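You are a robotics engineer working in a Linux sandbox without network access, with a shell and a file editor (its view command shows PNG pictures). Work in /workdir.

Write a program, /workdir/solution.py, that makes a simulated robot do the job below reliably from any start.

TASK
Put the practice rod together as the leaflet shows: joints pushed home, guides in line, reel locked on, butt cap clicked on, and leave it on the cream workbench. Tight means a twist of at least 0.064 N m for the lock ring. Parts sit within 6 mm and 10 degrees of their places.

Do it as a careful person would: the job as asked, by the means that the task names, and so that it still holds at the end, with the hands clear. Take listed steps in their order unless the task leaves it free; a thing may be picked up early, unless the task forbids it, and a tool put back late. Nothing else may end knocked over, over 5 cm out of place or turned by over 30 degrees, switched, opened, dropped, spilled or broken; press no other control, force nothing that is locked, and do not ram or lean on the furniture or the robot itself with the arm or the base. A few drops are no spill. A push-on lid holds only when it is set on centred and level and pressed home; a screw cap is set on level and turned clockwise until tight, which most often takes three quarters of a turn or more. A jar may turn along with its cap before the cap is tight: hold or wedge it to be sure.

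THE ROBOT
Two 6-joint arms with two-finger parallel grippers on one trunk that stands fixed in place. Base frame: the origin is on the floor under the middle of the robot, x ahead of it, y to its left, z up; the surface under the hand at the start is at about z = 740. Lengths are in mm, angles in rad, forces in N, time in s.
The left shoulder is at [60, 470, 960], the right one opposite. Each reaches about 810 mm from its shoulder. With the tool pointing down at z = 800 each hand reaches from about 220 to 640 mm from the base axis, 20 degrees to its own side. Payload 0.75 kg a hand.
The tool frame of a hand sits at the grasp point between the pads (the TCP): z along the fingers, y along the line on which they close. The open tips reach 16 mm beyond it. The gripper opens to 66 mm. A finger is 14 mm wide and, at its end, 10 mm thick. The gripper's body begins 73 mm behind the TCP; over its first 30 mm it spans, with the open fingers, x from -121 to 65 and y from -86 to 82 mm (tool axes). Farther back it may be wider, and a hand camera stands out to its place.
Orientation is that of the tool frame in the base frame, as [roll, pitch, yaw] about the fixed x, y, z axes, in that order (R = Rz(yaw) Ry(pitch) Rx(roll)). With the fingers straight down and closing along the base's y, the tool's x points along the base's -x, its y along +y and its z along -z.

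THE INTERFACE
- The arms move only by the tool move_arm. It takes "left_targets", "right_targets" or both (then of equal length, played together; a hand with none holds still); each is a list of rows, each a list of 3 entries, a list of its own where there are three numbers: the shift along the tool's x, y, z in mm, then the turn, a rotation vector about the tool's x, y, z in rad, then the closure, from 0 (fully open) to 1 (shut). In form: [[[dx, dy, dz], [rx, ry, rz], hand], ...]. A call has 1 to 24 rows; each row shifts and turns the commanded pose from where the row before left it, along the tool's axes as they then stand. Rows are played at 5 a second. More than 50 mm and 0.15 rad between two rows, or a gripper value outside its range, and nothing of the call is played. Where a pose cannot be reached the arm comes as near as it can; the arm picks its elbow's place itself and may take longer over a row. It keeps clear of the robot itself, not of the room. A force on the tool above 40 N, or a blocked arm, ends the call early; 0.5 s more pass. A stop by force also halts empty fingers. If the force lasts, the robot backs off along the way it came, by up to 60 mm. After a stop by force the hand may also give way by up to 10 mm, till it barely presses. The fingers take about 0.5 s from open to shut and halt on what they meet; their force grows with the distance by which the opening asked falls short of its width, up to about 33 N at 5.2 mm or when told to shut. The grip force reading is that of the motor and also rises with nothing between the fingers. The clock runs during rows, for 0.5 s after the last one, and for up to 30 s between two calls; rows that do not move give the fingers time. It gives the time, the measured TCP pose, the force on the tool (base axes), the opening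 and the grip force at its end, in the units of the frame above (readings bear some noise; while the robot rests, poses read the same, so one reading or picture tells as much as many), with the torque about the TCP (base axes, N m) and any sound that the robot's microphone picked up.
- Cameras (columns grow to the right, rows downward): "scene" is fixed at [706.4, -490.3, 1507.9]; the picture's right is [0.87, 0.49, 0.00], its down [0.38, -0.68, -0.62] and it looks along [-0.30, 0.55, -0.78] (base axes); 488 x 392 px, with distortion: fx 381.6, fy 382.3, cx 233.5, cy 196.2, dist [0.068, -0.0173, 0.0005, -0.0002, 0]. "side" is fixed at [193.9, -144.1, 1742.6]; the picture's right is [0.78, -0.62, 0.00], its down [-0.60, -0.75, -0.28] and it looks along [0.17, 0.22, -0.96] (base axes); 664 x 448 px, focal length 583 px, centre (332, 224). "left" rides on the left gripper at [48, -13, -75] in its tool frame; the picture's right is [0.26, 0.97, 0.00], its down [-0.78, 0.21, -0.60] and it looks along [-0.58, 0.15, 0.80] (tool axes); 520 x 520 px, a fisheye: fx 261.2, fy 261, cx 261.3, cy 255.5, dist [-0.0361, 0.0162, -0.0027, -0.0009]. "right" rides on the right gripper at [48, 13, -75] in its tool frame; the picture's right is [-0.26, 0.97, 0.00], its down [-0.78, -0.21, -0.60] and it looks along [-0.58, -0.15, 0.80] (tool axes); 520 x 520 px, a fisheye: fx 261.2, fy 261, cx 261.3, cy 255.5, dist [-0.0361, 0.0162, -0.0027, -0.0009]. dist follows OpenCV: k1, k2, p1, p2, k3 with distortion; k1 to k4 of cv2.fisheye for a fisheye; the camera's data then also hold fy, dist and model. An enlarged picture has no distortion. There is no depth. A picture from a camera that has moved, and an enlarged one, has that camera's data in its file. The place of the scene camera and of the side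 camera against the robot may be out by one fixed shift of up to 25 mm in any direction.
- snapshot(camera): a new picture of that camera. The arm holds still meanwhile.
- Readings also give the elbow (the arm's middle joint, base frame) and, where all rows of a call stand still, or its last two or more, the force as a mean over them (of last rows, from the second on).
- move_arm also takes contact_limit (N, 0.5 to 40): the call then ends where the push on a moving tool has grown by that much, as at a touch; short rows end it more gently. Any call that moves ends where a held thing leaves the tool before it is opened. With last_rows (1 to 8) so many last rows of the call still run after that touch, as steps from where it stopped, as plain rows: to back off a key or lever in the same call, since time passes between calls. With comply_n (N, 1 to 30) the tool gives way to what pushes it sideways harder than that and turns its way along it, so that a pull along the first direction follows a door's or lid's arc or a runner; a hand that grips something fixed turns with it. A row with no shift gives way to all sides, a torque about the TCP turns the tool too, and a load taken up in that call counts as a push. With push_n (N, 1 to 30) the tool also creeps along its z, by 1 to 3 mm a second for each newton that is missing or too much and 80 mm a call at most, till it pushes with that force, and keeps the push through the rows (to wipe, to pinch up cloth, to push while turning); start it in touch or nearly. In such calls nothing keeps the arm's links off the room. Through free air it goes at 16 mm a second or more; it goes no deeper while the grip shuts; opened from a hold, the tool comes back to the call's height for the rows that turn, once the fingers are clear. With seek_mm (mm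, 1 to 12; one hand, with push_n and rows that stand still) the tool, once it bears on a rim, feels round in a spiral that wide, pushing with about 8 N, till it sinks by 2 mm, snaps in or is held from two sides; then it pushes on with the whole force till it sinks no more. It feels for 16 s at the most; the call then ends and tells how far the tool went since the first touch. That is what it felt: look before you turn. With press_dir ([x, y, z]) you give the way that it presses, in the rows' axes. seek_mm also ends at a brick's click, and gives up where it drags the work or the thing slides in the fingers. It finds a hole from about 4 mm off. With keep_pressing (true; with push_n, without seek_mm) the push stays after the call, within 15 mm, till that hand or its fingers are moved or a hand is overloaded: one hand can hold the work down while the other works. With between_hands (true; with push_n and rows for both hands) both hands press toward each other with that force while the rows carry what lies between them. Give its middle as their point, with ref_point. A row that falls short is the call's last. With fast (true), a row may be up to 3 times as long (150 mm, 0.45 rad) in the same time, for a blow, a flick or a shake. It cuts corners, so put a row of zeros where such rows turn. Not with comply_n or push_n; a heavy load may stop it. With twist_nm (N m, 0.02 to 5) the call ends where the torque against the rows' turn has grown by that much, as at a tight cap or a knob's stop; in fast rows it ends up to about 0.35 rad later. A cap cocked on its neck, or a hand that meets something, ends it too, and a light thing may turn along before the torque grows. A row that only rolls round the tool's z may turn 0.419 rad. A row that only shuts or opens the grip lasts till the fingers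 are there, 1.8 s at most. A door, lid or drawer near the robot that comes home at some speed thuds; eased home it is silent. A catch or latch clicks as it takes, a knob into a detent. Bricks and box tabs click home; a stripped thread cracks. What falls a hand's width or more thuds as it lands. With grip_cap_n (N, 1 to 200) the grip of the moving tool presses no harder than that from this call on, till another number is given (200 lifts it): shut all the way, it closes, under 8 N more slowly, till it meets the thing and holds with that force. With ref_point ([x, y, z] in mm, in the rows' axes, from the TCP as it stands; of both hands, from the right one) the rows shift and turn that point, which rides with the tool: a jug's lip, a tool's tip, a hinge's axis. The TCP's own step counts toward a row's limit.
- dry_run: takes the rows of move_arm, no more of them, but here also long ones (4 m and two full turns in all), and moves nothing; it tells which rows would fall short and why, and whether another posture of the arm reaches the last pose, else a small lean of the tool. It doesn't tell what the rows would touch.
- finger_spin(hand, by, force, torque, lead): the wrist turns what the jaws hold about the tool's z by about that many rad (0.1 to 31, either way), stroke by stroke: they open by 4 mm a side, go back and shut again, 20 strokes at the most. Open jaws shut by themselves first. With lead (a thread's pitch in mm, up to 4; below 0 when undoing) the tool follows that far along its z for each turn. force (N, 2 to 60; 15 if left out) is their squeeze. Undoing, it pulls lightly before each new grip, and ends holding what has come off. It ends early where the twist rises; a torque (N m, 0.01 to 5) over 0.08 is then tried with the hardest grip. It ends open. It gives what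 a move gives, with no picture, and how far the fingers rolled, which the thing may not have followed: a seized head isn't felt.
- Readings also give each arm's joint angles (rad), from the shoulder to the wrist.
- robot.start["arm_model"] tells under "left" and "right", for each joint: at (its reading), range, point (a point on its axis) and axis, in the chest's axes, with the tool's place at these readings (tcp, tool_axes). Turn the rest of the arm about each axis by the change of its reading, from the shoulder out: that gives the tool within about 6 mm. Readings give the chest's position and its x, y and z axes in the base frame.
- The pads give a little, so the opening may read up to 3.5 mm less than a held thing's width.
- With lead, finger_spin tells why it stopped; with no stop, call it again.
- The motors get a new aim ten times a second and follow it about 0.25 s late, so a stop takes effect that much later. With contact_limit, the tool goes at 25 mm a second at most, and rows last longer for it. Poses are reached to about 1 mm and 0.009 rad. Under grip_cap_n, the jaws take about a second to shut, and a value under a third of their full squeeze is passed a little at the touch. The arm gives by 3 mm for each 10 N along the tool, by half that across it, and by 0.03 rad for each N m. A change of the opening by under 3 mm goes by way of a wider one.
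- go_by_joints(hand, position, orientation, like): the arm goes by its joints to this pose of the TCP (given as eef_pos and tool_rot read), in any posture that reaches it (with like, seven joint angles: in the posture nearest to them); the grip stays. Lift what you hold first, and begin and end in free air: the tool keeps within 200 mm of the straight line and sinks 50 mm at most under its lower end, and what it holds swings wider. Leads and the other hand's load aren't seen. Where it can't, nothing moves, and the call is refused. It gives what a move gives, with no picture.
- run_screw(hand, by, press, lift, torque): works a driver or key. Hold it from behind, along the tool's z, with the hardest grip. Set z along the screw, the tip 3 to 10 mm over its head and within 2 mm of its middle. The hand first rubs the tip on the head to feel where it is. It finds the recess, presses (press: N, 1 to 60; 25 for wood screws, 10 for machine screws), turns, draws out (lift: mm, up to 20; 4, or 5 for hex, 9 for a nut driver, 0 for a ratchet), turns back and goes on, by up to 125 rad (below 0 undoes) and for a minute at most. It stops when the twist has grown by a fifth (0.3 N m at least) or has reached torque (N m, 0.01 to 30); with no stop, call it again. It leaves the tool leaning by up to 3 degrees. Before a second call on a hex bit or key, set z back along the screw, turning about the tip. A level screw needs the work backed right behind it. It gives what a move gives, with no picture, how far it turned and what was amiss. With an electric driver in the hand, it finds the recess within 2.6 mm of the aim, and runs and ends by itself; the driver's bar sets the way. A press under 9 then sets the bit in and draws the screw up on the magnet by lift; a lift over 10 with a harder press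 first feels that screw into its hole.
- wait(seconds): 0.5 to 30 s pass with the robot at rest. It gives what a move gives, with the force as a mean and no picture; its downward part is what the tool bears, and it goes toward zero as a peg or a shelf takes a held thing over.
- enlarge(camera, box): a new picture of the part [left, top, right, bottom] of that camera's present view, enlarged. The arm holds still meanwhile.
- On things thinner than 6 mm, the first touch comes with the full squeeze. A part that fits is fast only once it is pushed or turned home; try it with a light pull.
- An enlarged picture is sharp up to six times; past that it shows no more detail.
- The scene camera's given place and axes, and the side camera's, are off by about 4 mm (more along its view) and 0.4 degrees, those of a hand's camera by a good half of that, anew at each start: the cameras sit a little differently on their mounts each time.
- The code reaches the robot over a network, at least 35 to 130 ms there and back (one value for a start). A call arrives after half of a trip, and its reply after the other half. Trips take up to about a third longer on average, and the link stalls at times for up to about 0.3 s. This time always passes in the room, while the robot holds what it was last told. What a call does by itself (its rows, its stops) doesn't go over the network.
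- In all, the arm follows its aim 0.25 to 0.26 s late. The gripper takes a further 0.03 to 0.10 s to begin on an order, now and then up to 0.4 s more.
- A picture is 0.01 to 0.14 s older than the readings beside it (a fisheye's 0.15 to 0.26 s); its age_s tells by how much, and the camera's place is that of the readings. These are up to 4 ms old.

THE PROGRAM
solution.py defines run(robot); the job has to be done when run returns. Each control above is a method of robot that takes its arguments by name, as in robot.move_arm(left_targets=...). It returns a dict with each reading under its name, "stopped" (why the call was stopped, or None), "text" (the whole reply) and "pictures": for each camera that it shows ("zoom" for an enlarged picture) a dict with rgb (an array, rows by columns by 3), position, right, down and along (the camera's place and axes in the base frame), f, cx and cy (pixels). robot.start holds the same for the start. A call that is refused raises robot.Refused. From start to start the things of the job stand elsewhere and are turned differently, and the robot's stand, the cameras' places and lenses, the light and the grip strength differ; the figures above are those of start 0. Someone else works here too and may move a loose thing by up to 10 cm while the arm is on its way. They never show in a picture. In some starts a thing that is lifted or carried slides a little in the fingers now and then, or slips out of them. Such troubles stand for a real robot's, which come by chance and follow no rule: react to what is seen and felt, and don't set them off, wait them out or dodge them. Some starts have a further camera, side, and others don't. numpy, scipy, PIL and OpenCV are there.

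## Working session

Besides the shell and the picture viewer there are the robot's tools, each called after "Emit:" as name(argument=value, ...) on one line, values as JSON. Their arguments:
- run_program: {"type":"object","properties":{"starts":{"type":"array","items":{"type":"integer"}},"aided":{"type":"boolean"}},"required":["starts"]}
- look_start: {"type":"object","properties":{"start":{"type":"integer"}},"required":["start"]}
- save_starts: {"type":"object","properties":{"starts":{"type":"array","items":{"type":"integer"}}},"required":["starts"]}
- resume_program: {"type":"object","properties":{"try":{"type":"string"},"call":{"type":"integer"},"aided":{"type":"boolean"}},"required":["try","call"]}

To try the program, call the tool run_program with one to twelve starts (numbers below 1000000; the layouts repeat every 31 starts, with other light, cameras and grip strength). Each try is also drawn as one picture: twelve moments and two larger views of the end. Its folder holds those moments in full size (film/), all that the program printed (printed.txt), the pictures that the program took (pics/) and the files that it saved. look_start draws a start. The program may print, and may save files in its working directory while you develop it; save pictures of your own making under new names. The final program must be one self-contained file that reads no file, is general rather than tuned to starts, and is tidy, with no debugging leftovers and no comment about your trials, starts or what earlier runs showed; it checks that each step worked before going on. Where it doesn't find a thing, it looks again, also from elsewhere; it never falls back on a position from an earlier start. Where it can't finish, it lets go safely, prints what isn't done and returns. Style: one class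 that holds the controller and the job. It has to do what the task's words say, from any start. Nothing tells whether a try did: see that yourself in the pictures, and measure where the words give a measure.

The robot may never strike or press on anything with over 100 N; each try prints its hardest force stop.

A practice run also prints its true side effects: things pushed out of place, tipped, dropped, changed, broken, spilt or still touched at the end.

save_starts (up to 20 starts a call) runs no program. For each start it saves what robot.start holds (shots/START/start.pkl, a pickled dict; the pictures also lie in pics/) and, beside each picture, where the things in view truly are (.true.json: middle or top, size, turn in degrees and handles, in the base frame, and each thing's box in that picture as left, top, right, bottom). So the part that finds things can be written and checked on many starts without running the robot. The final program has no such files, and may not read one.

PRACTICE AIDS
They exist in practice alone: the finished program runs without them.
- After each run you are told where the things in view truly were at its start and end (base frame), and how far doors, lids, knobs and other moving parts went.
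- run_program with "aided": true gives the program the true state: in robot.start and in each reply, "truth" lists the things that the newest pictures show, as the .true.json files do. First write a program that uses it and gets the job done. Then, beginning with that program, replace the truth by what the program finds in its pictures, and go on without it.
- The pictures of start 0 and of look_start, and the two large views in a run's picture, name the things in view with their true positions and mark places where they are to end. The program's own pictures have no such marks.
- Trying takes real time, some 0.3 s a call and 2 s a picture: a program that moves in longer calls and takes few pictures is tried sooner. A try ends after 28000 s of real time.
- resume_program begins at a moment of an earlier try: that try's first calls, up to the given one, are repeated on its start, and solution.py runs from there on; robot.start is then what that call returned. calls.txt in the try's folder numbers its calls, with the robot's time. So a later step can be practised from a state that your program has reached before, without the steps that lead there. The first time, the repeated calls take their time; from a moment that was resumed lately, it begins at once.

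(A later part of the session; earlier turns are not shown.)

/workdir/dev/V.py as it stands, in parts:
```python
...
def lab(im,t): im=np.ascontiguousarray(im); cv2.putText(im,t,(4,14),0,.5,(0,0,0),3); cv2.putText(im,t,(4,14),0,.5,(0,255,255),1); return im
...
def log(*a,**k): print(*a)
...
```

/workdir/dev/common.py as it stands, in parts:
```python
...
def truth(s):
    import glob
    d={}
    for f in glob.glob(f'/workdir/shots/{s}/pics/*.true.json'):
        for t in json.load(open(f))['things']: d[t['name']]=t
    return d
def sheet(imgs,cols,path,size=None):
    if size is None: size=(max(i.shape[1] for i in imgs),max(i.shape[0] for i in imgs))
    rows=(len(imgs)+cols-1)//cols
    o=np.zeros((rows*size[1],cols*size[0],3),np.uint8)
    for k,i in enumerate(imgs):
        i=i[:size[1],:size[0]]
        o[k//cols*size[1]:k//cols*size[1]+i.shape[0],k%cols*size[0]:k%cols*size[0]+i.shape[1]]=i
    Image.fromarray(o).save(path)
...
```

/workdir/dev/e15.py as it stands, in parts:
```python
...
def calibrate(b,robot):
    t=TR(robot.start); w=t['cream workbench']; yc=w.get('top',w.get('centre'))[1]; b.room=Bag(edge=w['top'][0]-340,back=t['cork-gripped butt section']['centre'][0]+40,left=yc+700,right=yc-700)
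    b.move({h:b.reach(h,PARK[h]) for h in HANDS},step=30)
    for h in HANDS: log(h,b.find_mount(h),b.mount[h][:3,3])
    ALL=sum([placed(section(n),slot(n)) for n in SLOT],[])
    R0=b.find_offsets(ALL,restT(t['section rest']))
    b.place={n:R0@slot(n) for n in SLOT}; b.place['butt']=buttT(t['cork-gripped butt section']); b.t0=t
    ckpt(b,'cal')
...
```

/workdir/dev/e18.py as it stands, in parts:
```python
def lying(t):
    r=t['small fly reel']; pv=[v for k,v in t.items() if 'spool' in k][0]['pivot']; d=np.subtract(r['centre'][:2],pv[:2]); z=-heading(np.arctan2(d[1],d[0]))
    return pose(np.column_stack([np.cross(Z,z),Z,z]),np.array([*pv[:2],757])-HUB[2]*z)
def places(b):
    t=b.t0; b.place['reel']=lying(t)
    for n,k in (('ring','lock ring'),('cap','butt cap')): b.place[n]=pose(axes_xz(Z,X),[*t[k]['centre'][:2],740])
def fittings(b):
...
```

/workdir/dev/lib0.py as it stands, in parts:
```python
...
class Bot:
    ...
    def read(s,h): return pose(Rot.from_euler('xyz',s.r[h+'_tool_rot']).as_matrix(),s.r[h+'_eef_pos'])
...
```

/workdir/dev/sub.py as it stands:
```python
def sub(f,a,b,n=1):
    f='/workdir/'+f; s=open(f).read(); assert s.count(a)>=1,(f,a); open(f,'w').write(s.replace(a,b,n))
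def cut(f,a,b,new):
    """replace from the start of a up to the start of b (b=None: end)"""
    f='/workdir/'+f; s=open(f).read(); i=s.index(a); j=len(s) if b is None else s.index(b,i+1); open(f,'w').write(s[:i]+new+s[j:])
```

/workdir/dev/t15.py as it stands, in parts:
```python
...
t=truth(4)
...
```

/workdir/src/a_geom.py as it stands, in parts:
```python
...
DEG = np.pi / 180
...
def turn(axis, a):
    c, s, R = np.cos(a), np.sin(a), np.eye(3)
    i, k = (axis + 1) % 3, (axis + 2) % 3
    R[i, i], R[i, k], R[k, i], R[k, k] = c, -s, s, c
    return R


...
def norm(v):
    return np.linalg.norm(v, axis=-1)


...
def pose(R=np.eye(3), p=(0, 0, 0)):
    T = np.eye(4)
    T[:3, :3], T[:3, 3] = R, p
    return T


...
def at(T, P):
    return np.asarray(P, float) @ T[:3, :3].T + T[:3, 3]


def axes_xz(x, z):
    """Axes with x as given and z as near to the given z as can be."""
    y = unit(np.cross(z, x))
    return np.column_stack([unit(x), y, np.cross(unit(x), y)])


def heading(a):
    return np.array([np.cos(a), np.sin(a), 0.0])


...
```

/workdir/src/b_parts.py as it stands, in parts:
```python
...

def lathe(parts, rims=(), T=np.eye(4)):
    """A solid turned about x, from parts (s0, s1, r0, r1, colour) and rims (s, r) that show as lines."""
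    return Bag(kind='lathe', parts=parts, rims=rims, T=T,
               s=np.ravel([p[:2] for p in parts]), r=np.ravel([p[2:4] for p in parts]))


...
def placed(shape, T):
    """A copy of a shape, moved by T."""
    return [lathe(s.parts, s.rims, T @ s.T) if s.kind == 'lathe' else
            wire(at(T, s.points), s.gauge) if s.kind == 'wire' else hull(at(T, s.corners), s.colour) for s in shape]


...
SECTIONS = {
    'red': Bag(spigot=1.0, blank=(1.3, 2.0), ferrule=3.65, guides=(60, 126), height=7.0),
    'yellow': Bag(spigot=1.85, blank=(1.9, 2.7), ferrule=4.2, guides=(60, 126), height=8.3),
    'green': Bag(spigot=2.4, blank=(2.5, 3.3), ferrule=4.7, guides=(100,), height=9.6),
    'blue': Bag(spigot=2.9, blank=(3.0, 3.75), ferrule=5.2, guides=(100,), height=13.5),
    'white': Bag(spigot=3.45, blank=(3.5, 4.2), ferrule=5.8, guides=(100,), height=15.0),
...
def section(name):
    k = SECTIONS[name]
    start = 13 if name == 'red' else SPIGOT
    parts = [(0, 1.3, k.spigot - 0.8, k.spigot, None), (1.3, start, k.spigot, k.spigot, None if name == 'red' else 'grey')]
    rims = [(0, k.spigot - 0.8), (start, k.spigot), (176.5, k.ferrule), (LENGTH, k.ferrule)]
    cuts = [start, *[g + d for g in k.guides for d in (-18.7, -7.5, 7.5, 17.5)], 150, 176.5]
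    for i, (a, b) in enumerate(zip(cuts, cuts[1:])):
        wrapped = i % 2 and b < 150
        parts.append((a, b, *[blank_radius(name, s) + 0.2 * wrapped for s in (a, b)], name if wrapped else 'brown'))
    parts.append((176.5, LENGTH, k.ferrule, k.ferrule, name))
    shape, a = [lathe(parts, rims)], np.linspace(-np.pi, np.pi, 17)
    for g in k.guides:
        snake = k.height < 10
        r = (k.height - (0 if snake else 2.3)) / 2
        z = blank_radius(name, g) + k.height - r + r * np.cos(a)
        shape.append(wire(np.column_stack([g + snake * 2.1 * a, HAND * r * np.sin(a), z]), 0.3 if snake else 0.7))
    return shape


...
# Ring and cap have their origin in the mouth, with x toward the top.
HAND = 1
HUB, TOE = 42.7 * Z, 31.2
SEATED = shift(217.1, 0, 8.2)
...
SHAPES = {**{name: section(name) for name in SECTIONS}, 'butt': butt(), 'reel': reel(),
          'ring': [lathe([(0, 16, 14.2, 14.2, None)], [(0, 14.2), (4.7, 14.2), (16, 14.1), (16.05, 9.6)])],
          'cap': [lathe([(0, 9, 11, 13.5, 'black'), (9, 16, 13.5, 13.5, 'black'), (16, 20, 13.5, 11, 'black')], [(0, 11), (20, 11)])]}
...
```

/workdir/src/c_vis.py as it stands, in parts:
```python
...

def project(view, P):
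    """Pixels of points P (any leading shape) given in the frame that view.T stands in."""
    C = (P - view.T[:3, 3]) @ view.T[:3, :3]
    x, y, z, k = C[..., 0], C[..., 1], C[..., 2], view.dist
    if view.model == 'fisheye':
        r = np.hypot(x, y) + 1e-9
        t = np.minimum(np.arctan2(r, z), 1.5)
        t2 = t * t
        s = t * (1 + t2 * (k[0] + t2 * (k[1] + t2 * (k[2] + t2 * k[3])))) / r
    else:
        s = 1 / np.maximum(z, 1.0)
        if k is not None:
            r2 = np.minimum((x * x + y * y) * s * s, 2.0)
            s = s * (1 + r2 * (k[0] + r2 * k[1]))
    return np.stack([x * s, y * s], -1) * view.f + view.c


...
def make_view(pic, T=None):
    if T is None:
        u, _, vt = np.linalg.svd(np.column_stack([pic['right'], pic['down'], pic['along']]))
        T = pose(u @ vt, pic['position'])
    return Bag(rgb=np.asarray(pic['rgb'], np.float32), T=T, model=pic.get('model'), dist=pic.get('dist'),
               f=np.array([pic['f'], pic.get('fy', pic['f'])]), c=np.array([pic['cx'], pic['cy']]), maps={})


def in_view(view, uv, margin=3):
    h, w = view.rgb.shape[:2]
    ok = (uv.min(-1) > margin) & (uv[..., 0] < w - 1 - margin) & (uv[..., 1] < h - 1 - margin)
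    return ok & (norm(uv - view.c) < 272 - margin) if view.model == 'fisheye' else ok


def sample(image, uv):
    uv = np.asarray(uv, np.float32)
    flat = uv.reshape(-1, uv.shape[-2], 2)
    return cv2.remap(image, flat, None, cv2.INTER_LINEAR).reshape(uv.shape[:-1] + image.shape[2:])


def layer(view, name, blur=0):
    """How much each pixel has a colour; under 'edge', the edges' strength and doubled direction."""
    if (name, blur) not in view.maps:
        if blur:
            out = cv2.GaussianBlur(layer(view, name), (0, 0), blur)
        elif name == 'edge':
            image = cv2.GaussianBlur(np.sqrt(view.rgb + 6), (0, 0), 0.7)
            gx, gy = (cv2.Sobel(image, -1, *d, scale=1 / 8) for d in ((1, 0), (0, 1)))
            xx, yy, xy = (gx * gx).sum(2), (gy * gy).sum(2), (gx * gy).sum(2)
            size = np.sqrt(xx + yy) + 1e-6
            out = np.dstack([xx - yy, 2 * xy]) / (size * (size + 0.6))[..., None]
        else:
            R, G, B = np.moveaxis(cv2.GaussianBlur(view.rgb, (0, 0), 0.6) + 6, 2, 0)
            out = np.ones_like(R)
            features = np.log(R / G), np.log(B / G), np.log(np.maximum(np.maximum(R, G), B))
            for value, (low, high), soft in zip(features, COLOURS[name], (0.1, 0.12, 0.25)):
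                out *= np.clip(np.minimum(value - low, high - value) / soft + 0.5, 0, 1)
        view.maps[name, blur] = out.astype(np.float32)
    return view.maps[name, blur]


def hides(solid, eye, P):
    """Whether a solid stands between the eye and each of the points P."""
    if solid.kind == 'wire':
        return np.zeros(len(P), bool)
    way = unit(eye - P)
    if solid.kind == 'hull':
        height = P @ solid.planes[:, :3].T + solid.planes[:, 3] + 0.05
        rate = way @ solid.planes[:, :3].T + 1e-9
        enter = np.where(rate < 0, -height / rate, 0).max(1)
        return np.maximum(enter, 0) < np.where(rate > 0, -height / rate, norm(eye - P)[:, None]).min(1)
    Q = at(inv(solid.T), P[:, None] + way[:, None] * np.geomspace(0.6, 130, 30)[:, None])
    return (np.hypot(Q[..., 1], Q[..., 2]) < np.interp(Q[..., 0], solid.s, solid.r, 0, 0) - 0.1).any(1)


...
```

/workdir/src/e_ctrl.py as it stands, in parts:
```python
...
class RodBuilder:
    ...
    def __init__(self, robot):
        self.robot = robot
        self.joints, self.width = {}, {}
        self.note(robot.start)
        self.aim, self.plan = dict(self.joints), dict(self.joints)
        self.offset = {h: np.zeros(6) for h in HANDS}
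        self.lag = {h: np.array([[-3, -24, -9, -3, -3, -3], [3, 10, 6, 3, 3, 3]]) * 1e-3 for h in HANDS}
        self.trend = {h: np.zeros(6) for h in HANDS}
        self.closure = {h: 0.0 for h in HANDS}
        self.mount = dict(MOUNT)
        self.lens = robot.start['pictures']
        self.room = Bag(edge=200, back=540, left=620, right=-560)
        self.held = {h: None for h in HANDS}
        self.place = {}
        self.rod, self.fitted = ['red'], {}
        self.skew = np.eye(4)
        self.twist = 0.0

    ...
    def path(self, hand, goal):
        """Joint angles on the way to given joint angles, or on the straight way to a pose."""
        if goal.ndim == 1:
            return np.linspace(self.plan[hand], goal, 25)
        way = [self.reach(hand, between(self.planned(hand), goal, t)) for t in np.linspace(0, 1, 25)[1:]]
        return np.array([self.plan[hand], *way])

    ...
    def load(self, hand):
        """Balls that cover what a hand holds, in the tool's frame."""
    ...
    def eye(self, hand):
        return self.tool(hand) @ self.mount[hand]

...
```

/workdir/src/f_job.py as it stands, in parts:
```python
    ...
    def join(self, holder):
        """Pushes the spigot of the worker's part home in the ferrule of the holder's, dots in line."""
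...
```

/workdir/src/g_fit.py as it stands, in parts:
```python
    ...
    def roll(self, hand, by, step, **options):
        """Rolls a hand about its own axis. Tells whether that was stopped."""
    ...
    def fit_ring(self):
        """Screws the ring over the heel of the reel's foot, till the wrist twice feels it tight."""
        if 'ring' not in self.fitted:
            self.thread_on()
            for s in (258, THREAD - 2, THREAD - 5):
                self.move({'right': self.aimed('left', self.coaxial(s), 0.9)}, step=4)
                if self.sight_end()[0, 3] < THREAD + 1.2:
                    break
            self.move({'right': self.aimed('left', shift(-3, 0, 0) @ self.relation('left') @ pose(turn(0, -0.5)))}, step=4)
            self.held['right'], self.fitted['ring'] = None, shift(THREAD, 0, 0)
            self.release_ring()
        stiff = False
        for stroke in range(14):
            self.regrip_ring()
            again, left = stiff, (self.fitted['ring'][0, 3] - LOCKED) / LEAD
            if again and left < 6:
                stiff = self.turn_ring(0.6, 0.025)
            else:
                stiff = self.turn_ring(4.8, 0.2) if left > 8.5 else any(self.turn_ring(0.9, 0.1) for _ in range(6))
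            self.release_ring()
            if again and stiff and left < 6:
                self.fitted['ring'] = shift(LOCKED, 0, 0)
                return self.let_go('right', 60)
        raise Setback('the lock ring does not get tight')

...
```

View /workdir/v/s1.png

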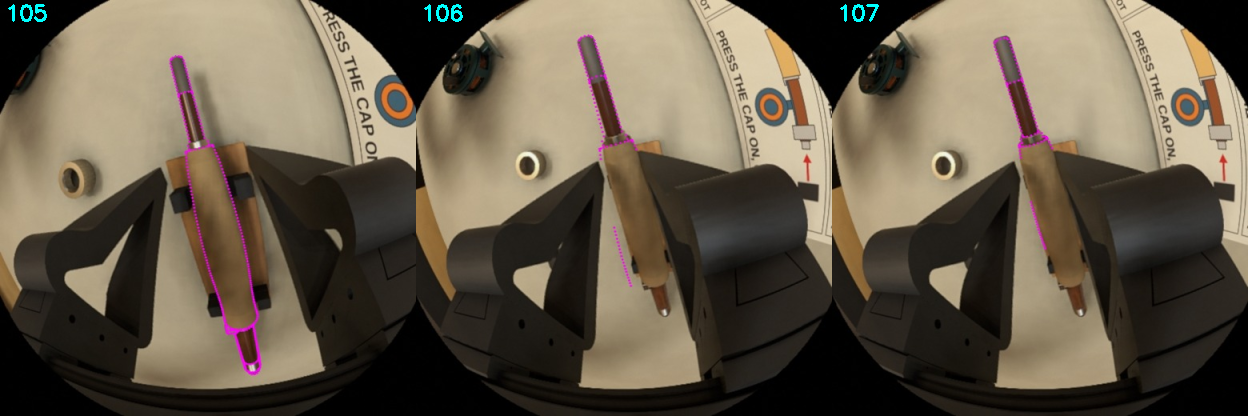

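```bash
cd /workdir
cd dev; cat > t33.py <<'E'
exec(open('V.py').read()); HAND=1
def plain(view):
    image=np.log(cv2.GaussianBlur(view.rgb,(0,0),0.8)+10)
    tone=np.dstack([image[...,0]-image[...,1],image[...,2]-image[...,1],image[...,1]])
    slope=np.hypot(*[cv2.Sobel(image[...,1],-1,*d,scale=1/8) for d in ((1,0),(0,1))])
    uv=project(view,np.mgrid[340:600:10,-500:500:10,740:741].reshape(3,-1).T.astype(float))
    s=sample(tone,uv[in_view(view,uv)][None])[0]
    usual=np.median(s[s[:,2]>=np.median(s[:,2])],0)
    d=tone-usual
    return d,slope
ims=[]
for n in map(int,sys.argv[1:]):
    st=load(n)
    for h in ('right',):
        v=make_view(st['pictures'][h]); d,sl=plain(v)
        ims+=[cv2.resize(x,None,fx=.6,fy=.6,interpolation=cv2.INTER_AREA) for x in (v.rgb.astype(np.uint8),np.clip(np.dstack([128+d[...,0]*600,128+d[...,1]*400,200+d[...,2]*150]),0,255).astype(np.uint8),np.repeat(np.clip(sl*4000,0,255)[...,None],3,2).astype(np.uint8))]
sheet(ims,3,'/workdir/v/s1.png')
E
python3 t33.py 1 7 12
```

```text
(no output)
```

View /workdir/v/s1.png

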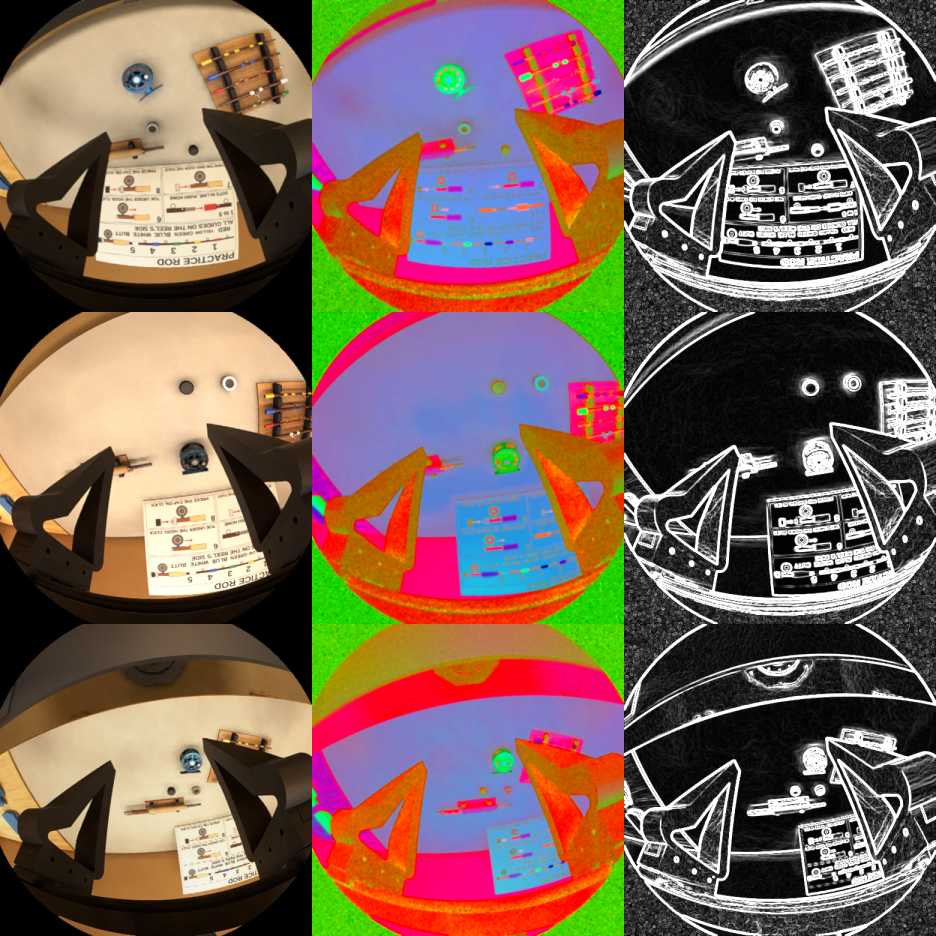

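```bash
cd /workdir; python3 - <<'E'
import sys; sys.path.insert(0,'dev')
from sub import *
sub('src/b_parts.py','''def lathe(parts, rims=(), T=np.eye(4)):
    """A solid turned about x, from parts (s0, s1, r0, r1, colour) and rims (s, r) that show as lines."""
    return Bag(kind='lathe', parts=parts, rims=rims, T=T,''','''def lathe(parts, rims=(), T=np.eye(4), bore=0):
    """A solid turned about x, from parts (s0, s1, r0, r1, colour) and rims (s, r) that show as lines."""
    return Bag(kind='lathe', parts=parts, rims=rims, T=T, bore=bore,''')
sub('src/b_parts.py','lathe(s.parts, s.rims, T @ s.T)','lathe(s.parts, s.rims, T @ s.T, s.bore)')
sub('src/b_parts.py','(16, 14.1), (16.05, 9.6)])],','(16, 14.1), (16.05, 9.6)], bore=8.4)],')
sub('src/b_parts.py','HAND * r','r'); sub('src/b_parts.py','HAND = 1\n','')
sub('src/c_vis.py','''    return (np.hypot(Q[..., 1], Q[..., 2]) < np.interp(Q[..., 0], solid.s, solid.r, 0, 0) - 0.1).any(1)''',
'''    r = np.hypot(Q[..., 1], Q[..., 2])
    return ((r >= solid.bore) & (r < np.interp(Q[..., 0], solid.s, solid.r, 0, 0) - 0.1)).any(1)''')
open('src/b_parts.py','a').write('''
# How the sections lie in their rest, whose origin is between the middles of their axes.
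BENCH, RESTING = 740.0, 764.0
SLOTS = {name: pose(axes_xz(way * X, guides), (-100 * way, y, 0)) for name, y, way, guides in (
    ('yellow', -68, 1, Y), ('blue', -34, 1, -Z), ('red', 0, 1, -Y), ('white', 34, -1, Y), ('green', 68, -1, -Y))}
SHAPES['rest'] = [solid for name, T in SLOTS.items() for solid in placed(SHAPES[name], T)]


def pattern(name):
    """What a lying thing shows from above: colours, each with its points about the thing's middle."""
    def row(places, aside=(0,)):
        return np.array([(x, y) for x in places for y in aside], float)

    def circle(r, a=np.arange(0, 360, 36)):
        return r * np.column_stack([np.cos(np.multiply(a, DEG)), np.sin(np.multiply(a, DEG))])

    if name in SECTIONS:
        wraps = [g + d for g in SECTIONS[name].guides for d in (-113, -87)]
        return [(name, row((82, 88, 94))), (name, row(wraps)), ('thing', row(range(-95, 76, 17))), ('brown', row((-66, 50, 60, 68)))]
    if name == 'rest':
        return [(name, at(T, np.outer((183, 193), X))[:, :2]) for name, T in SLOTS.items()] + [
            ('plain', row((-130, 130), (-60, 0, 60))), ('thing', row((-85, 0, 85), (-80, 0, 80)))]
    if name == 'butt':
        return [('brown', row((-106, -96, 58, 72, 86, 100))), ('cork', row(range(-60, 40, 16))), ('thing', row(range(-132, 135, 24))),
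                ('plain', row((-125, -110, 115, 130), (-30, 30)))]
    if name == 'reel':
        return [('teal', np.vstack([circle(24), circle(12)])), ('thing', row((-28, -18, 18, 28), (41,))),
                ('plain', circle(50, range(165, 376, 30))), ('plain', row((-50, 50), (41,)))]
    return [('black' if name == 'cap' else 'thing', circle(5)), ('thing', circle(10)), ('plain', circle(35))]
''')
sub('src/c_vis.py','''        else:
            R, G, B =''','''        elif name == 'thing':
            out = 1 - layer(view, 'plain')
        elif name == 'plain':
            out = plain_bench(view)
        else:
            R, G, B =''')
sub('src/c_vis.py','''def layer(view''','''def plain_bench(view):
    """How much each pixel is smooth, and of the tone that the bright part of the bench has."""
    R, G, B = np.moveaxis(np.log(cv2.GaussianBlur(view.rgb, (0, 0), 0.8) + 10), 2, 0)
    tone = np.dstack([R - G, B - G, G])
    slope = np.hypot(*[cv2.Sobel(G, -1, *d, scale=1 / 8) for d in ((1, 0), (0, 1))])
    uv = project(view, FLOOR[70:170:3, 60:-60:3].reshape(-1, 3))
    tones = sample(tone, np.vstack([uv[in_view(view, uv)], view.c])[None])[0]
    usual = np.median(tones[tones[:, 2] >= np.percentile(tones[:, 2], 65)], 0)
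    return np.clip(2.5 - slope / 0.02, 0, 1) * np.clip(3 - norm((tone - usual) / [0.06, 0.09, 0.35]), 0, 1)


def layer(view''')
sub('src/c_vis.py','''def project(view''','''CELL = 2.5
FLOOR = np.moveaxis(np.mgrid[150:760:CELL, -660:660:CELL, BENCH:BENCH + 1][..., 0], 0, -1)


def project(view''')
open('src/c_vis.py','a').write('''

def from_above(view, colour, height):
    """A layer of the view as a map of the plane at a height over the bench."""
    uv = project(view, FLOOR + height * Z)
    return sample(layer(view, colour), uv) * in_view(view, uv)


def scan(view, name, height, count=3):
    """The level poses at which a thing's pattern is best met, with how well, the best first."""
    groups, yaws = pattern(name), np.arange(0, 360, {'ring': 360, 'cap': 360, 'reel': 10}.get(name, 3)) * DEG
    maps = {colour: from_above(view, colour, height) for colour, _ in groups}
    maps = {colour: cv2.dilate(m, np.ones((3, 3))) if colour in (*SECTIONS, 'brown') else m for colour, m in maps.items()}
    peaks = []
    for yaw in yaws:
        score = 1
        for colour, P in groups:
            cells = np.round(P @ turn(2, yaw)[:2, :2].T / CELL).astype(int)
            score *= 0.1 + 0.9 / len(P) * sum(np.roll(maps[colour], -cell, (0, 1)) for cell in cells)
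        score = cv2.blur(score, (3, 3))
        for _ in range(count):
            _, best, _, (k, i) = cv2.minMaxLoc(score)
            peaks.append((best ** (1 / len(groups)), pose(turn(2, yaw), FLOOR[i, k] + height * Z)))
            cv2.circle(score, (k, i), 12, 0, -1)
    chosen = []
    for score, T in sorted(peaks, key=lambda peak: -peak[0]):
        if all(norm(T[:3, 3] - M[:3, 3]) > 30 or T[:3, 0] @ M[:3, 0] < 0.7 for _, M in chosen):
            chosen.append((score, T))
    return chosen[:count]
''')
E
cd dev; sed -i 's/^SLOT=.*//; ' /dev/null; cat > t34.py <<'E'
exec(open('V.py').read())
NAMES={'rest':('section rest',24),'butt':('cork-gripped butt section',26),'reel':('small fly reel',24),'ring':('lock ring',9),'cap':('butt cap',11),
 **{n:(n+'-banded rod section',24) for n in SECTIONS}}
for name in sys.argv[1:]:
  out=[]; t=time.time()
  for n in range(31):
    st=load(n)
    for h in ('left','right'):
        tr={t['name']:t for t in json.load(open(glob.glob(f'/workdir/shots/{n}/pics/*_{h}.true.json')[0]))['things']}
        key,z=NAMES[name]
        if key not in tr: continue
        b=np.array([v for k,v in tr[key].items() if 'box' in k][0],float); v=make_view(st['pictures'][h])
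        if name not in('ring','cap','reel') and (n+len(h))%2: continue
        S=scan(v,name,z); c=(b[:2]+b[2:])/2
        ok=[norm(project(v,T[:3,3])-c)<max(7,.25*norm(b[2:]-b[:2])) for s,T in S]
        k=ok.index(True) if any(ok) else -1
        out.append((k,S[k][0] if k>=0 else 0,max([s for (s,T),o in zip(S,ok) if not o]+[0]),n,h[0]))
  A=np.array([o[:3] for o in out]); print(name,'n',len(A),'rank',[(A[:,0]==k).sum() for k in (0,1,2,-1)],'true',np.percentile(A[A[:,0]>=0,1],[5,25,50,90]),'false',np.percentile(A[:,2],[50,90,100]),'%.1fs'%((time.time()-t)/len(A)),'miss',' '.join('%d%s'%o[3:] for o in out if o[0]<0),flush=True)
E
export OMP_NUM_THREADS=1; (python3 t34.py ring cap reel rest red blue) & (python3 t34.py butt white yellow green); wait
```

```text
sed: couldn't edit /dev/null: not a regular file
Traceback (most recent call last):
  File "/workdir/dev/t34.py", line 12, in <module>
    b=np.array([v for k,v in tr[key].items() if 'box' in k][0],float); v=make_view(st['pictures'][h])
               ~~~~~~~~~~~~~~~~~~~~~~~~~~~~~~~~~~~~~~~~~~~~^^^
IndexError: list index out of range
Traceback (most recent call last):
  File "/workdir/dev/t34.py", line 12, in <module>
    b=np.array([v for k,v in tr[key].items() if 'box' in k][0],float); v=make_view(st['pictures'][h])
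               ~~~~~~~~~~~~~~~~~~~~~~~~~~~~~~~~~~~~~~~~~~~~^^^
IndexError: list index out of range
```

```bash
cd /workdir/dev; python3 -c "
import json,glob
d=json.load(open(glob.glob('/workdir/shots/1/pics/*_right.true.json')[0])); print({k:(v if k!='things' else v[1]) for k,v in d.items()})" | cut -c1-600
```

```text
{'time_s': 0.0, 'things': {'name': 'red-banded rod section', 'centre': [364.0, 159.0, 764.0], 'size': [8.0, 12.0, 204.0], 'yaw': -66.0, 'tilt': 89, 'foot_top_z': [759.0, 769.0], 'box': [343, 70, 491, 182]}}
```

```bash
cd /workdir/dev; sed -i "s/if key not in tr: continue/if 'box' not in tr.get(key,{}): continue/" t34.py; export OMP_NUM_THREADS=1; (python3 t34.py ring cap reel rest red blue) & (python3 t34.py butt white yellow green); wait
```

```text
ring n 52 rank [np.int64(18), np.int64(12), np.int64(1), np.int64(21)] true [0.89 0.95 0.97 0.99] false [0.93 1.   1.  ] 0.1s miss 1l 4l 6l 6r 8l 9l 9r 14l 15r 16r 17r 18r 19l 22l 22r 25l 25r 29l 29r 30l 30r
cap n 49 rank [np.int64(20), np.int64(7), np.int64(3), np.int64(19)] true [0.81 0.87 0.94 1.  ] false [0.9 0.9 0.9] 0.1s miss 2l 2r 3l 6l 7r 11l 14l 15l 17l 18l 21r 22l 23l 23r 24l 25r 27r 29l 30l
butt n 25 rank [np.int64(11), np.int64(0), np.int64(1), np.int64(13)] true [0.69 0.76 0.83 0.94] false [0.73 0.83 0.85] 0.3s miss 1r 4l 6l 7r 10l 14l 16l 18l 24l 25r 26l 28l 30l
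white n 25 rank [np.int64(17), np.int64(2), np.int64(0), np.int64(6)] true [0.83 0.92 0.95 0.99] false [0.87 0.92 0.92] 0.3s miss 7r 11r 15r 16l 17r 29r
reel n 60 rank [np.int64(53), np.int64(2), np.int64(0), np.int64(5)] true [0.62 0.77 0.86 0.95] false [0.   0.65 0.87] 0.2s miss 1l 6r 15r 20l 26l
yellow n 30 rank [np.int64(22), np.int64(5), np.int64(0), np.int64(3)] true [0.4  0.62 0.81 0.95] false [0.59 0.68 0.73] 0.3s miss 2l 5r 11r
rest n 31 rank [np.int64(25), np.int64(0), np.int64(1), np.int64(5)] true [0.33 0.45 0.68 0.97] false [0.   0.35 0.52] 0.4s miss 5r 15r 17r 19r 21r
green n 23 rank [np.int64(15), np.int64(0), np.int64(1), np.int64(7)] true [0.51 0.54 0.68 0.96] false [0.54 0.76 0.93] 0.3s miss 9r 12l 16l 17r 19r 24l 29r
red n 27 rank [np.int64(19), np.int64(3), np.int64(1), np.int64(4)] true [0.36 0.47 0.65 0.8 ] false [0.5  0.57 0.61] 0.3s miss 3r 15r 16l 26l
blue n 29 rank [np.int64(25), np.int64(1), np.int64(0), np.int64(3)] true [0.39 0.56 0.68 0.96] false [0.46 0.64 0.75] 0.3s miss 5r 11r 13r
```

```bash
cd /workdir/dev; cat > t35.py <<'E'
exec(open('V.py').read())
exec(open('t34.py').read().split('\n',1)[1].split('for name in sys')[0])
ims=[]
for a in sys.argv[1:]:
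    name,s=a.split(':'); n=int(s[:-1]); h={'l':'left','r':'right'}[s[-1]]; st=load(n); key,z=NAMES[name]
    tr={t['name']:t for t in json.load(open(glob.glob(f'/workdir/shots/{n}/pics/*_{h}.true.json')[0]))['things']}
    v=make_view(st['pictures'][h]); im=v.rgb.astype(np.uint8).copy(); b=tr[key]['box']; cv2.rectangle(im,b[:2],b[2:],(0,255,0),1)
    for s,T in scan(v,name,z):
        u=project(v,T[:3,3]).astype(int); cv2.circle(im,tuple(u),12,(255,0,255),1); cv2.putText(im,'%.2f'%s,tuple(u+12),0,.5,(255,0,255),1)
    ims.append(lab(cv2.resize(im,None,fx=.62,fy=.62,interpolation=cv2.INTER_AREA),a))
sheet(ims,4,'/workdir/v/s1.png')
E
python3 t35.py ring:6r ring:9r ring:16r ring:22r cap:2r cap:7r cap:21r cap:23r butt:1r butt:25r rest:5r reel:6r
```

```text
(no output)
```

View /workdir/v/s1.png

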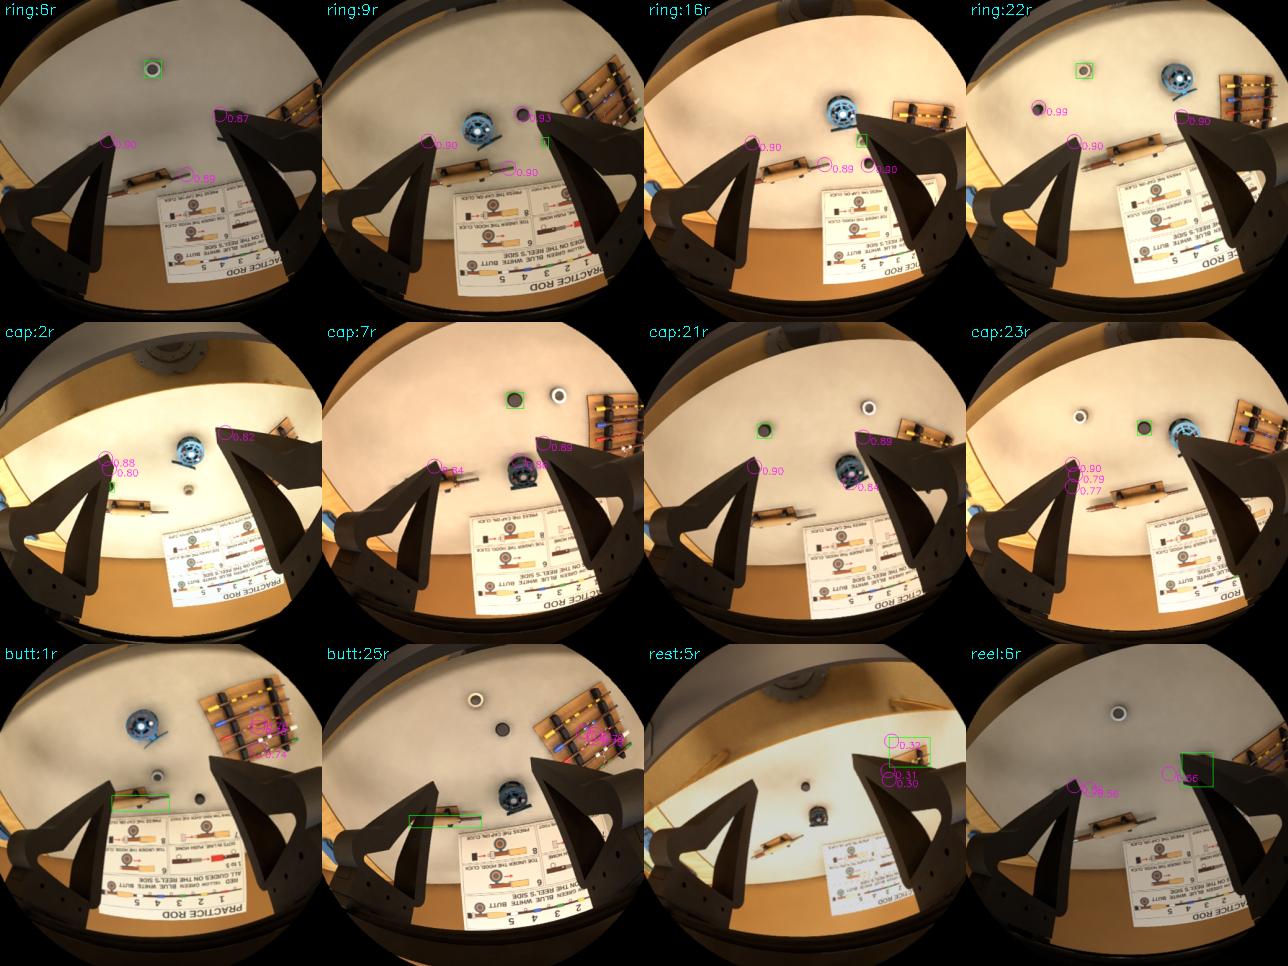

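```bash
cd /workdir/dev; cat > t36.py <<'E'
exec(open('V.py').read())
print(truth(3)['leaflet']); print(truth(3)['grip rest']); print(truth(3)['section rest'])
for n in range(31):
    t=truth(n)
    if 'leaflet' not in t: continue
    L=t['leaflet']; c=np.array(L['centre'],float); a=heading(np.radians(L['yaw'])); a*=np.sign(a[1]); nrm=np.cross(a,Z); s=sorted(L['size'])
    ends=[c-nrm*62+k*a*s[2]/2 for k in(-1,1)]
    g=lambda k:np.array(t[k]['centre']) if k in t else np.full(3,np.nan)
    b=g('cork-gripped butt section'); m=max([g(k) for k in ('lock ring','butt cap','small fly reel')],key=lambda p:p[0])
    print(n,'foot',ends[0][:2].round(),ends[1][:2].round(),'butt',b[:2],'min-butt',round(min(e[0] for e in ends)-b[0]),'far',m[:2],'d',round((c-nrm*62-m)@nrm),'rest',g('section rest')[:2])
E
python3 t36.py | cut -c1-230
```

```text
{'name': 'leaflet', 'centre': [755.0, 12.0, 873.0], 'size': [420.0, 193.0, 265.0], 'yaw': -83.0, 'tilt': 0, 'foot_top_z': [740.0, 1005.0], 'box': [51, 274, 212, 452]}
{'name': 'grip rest', 'centre': [575.0, -187.0, 752.0], 'size': [140.0, 52.0, 24.0], 'yaw': -86.0, 'tilt': 0, 'foot_top_z': [740.0, 764.0]}
{'name': 'section rest', 'centre': [512.0, 206.0, 754.0], 'size': [210.0, 184.0, 28.0], 'yaw': -81.0, 'tilt': 0, 'foot_top_z': [740.0, 768.0], 'box': [136, 169, 294, 300]}
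0 foot [ 657. -281.] [686. 138.] butt [ 570. -181.] min-butt 87 far [570.  69.] d 111 rest [391. 137.]
1 foot [ 636. -290.] [650. 130.] butt [ 541. -200.] min-butt 95 far [562.  14.] d 84 rest [367. 158.]
3 foot [ 719. -204.] [668. 213.] butt [ 576. -197.] min-butt 92 far [ 473. -227.] d 247 rest [512. 206.]
7 foot [ 721. -264.] [750. 155.] butt [ 543. -327.] min-butt 178 far [563. -94.] d 169 rest [506. 180.]
8 foot [ 671. -230.] [693. 189.] butt [ 592. -268.] min-butt 79 far [571. -34.] d 110 rest [478. 181.]
9 foot [ 645. -208.] [674. 211.] butt [ 542. -161.] min-butt 103 far [497.  70.] d 167 rest [438. 247.]
10 foot [ 640. -116.] [677. 303.] butt [ 498. -258.] min-butt 142 far [404. 100.] d 254 rest [450. 265.]
11 foot [ 730. -129.] [664. 286.] butt [ 585. -180.] min-butt 79 far [ 521. -318.] d 236 rest [478. 167.]
14 foot [ 674. -174.] [652. 245.] butt [ 557. -110.] min-butt 95 far [463.  84.] d 197 rest [469. 282.]
15 foot [ 698. -168.] [698. 252.] butt [ 600. -180.] min-butt 98 far [501.  58.] d 197 rest [493. 252.]
22 foot [ 663. -322.] [619.  95.] butt [ 521. -255.] min-butt 98 far [ 364. -119.] d 276 rest [455.  98.]
23 foot [ 734. -127.] [661. 287.] butt [ 580. -147.] min-butt 81 far [431. -11.] d 279 rest [474. 205.]
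25 foot [ 620. -232.] [642. 187.] butt [ 509. -282.] min-butt 111 far [500. -62.] d 129 rest [396. 143.]
29 foot [696. -76.] [623. 338.] butt [517. -31.] min-butt 106 far [462. 182.] d 186 rest [455. 335.]
30 foot [ 676. -139.] [698. 280.] butt [ 567. -154.] min-butt 109 far [ 422. -207.] d 250 rest [472. 257.]
```

```bash
cd /workdir; cat > dev/stats.py <<'E'
import sys,re,collections,numpy as np
S=collections.defaultdict(list); D=[]; snaps=[]; R=collections.defaultdict(list)
for r in sys.argv[1:]:
    L=open(r+'/log.txt').read().split('\n')
    for i,l in enumerate(L):
        w=l.split()
        if ' see ' in l and not (' see ' in L[i+1] and L[i+1].split()[0]==w[0]):
            k=w.index('see'); kind='hold' if 'held at' in L[i+1] else 'free'
            S[kind,w[k+2]].append((float(w[k+3]),float(w[k+4])))
        if '   dot' in l: D.append((float(w[2]),float(w[3])))
        if ' relate ' in l:
            v=[float(x) for x in re.search(r'relate \[([^\]]*)\]',l).group(1).split()]
            nxt=[x for x in L[i+1:i+5] if re.search('   (joint|reel|end)',x)]
            if nxt: R[nxt[0].split()[1]].append(v)
        if ' pushed left' in l: snaps.append(any('snap' in x for x in L[i-2:i+4]))
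for k in sorted(S):
    a=np.array(S[k]); m=a[:,0]+.2*a[:,1]; print(k,len(a),'edges',np.percentile(a[:,0],[0,10,50]).round(2),'merit',np.percentile(m,[0,10,50]).round(2))
D=np.array(D); print('dots',len(D),'bad',((D[:,0]<=.2)|(D[:,1]<=.45)).sum(),np.percentile(D,[1,10,50],0).round(2).tolist()); print('snaps',sum(snaps),len(snaps))
for k,v in R.items(): print(k,len(v),np.percentile(v,[0,10,50],0).round(2).tolist())
E
python3 dev/stats.py runs/03[79]_*
```

```text
('free', 'blue') 56 edges [0.72 0.77 0.88] merit [0.79 0.84 0.96]
('free', 'butt') 36 edges [0.71 0.76 0.86] merit [0.78 0.83 0.98]
('free', 'cap') 6 edges [0.77 0.82 0.96] merit [0.93 0.96 1.08]
('free', 'green') 40 edges [0.79 0.85 0.92] merit [0.83 0.91 1.01]
('free', 'red') 53 edges [0.79 0.87 0.92] merit [0.86 0.94 1.01]
('free', 'reel') 18 edges [0.79 0.85 0.9 ] merit [0.89 0.94 1.01]
('free', 'ring') 12 edges [0.79 0.85 0.93] merit [0.79 0.85 0.93]
('free', 'white') 34 edges [0.78 0.8  0.89] merit [0.84 0.86 0.97]
('free', 'yellow') 44 edges [0.8  0.84 0.92] merit [0.83 0.91 0.99]
('hold', 'blue') 63 edges [0.74 0.88 0.97] merit [0.85 0.99 1.07]
('hold', 'butt') 89 edges [0.48 0.63 0.79] merit [0.57 0.69 0.87]
('hold', 'cap') 6 edges [0.78 0.79 0.87] merit [0.93 0.93 1.02]
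('hold', 'green') 49 edges [0.83 0.9  0.97] merit [0.95 1.   1.09]
('hold', 'red') 50 edges [0.76 0.89 0.94] merit [0.86 0.97 1.  ]
('hold', 'reel') 13 edges [0.74 0.77 0.85] merit [0.76 0.78 0.91]
('hold', 'ring') 12 edges [0.8  0.81 0.89] merit [0.8  0.81 0.89]
('hold', 'white') 42 edges [0.8  0.86 0.95] merit [0.87 0.94 1.06]
('hold', 'yellow') 54 edges [0.81 0.87 0.94] merit [0.88 0.96 1.04]
dots 588 bad 1 [[0.56, 0.7], [0.95, 0.95], [1.27, 1.0]]
snaps 40 45
joint 295 [[0.59, 0.8, 0.44, 0.19], [0.88, 0.93, 0.81, 0.82], [0.96, 0.99, 0.96, 0.94]]
reel 133 [[0.76, 0.7, 0.44, 0.61], [0.83, 0.72, 0.57, 0.82], [0.86, 0.83, 0.63, 0.87]]
end 56 [[0.77, 0.57], [0.82, 0.72], [0.92, 0.84]]
```

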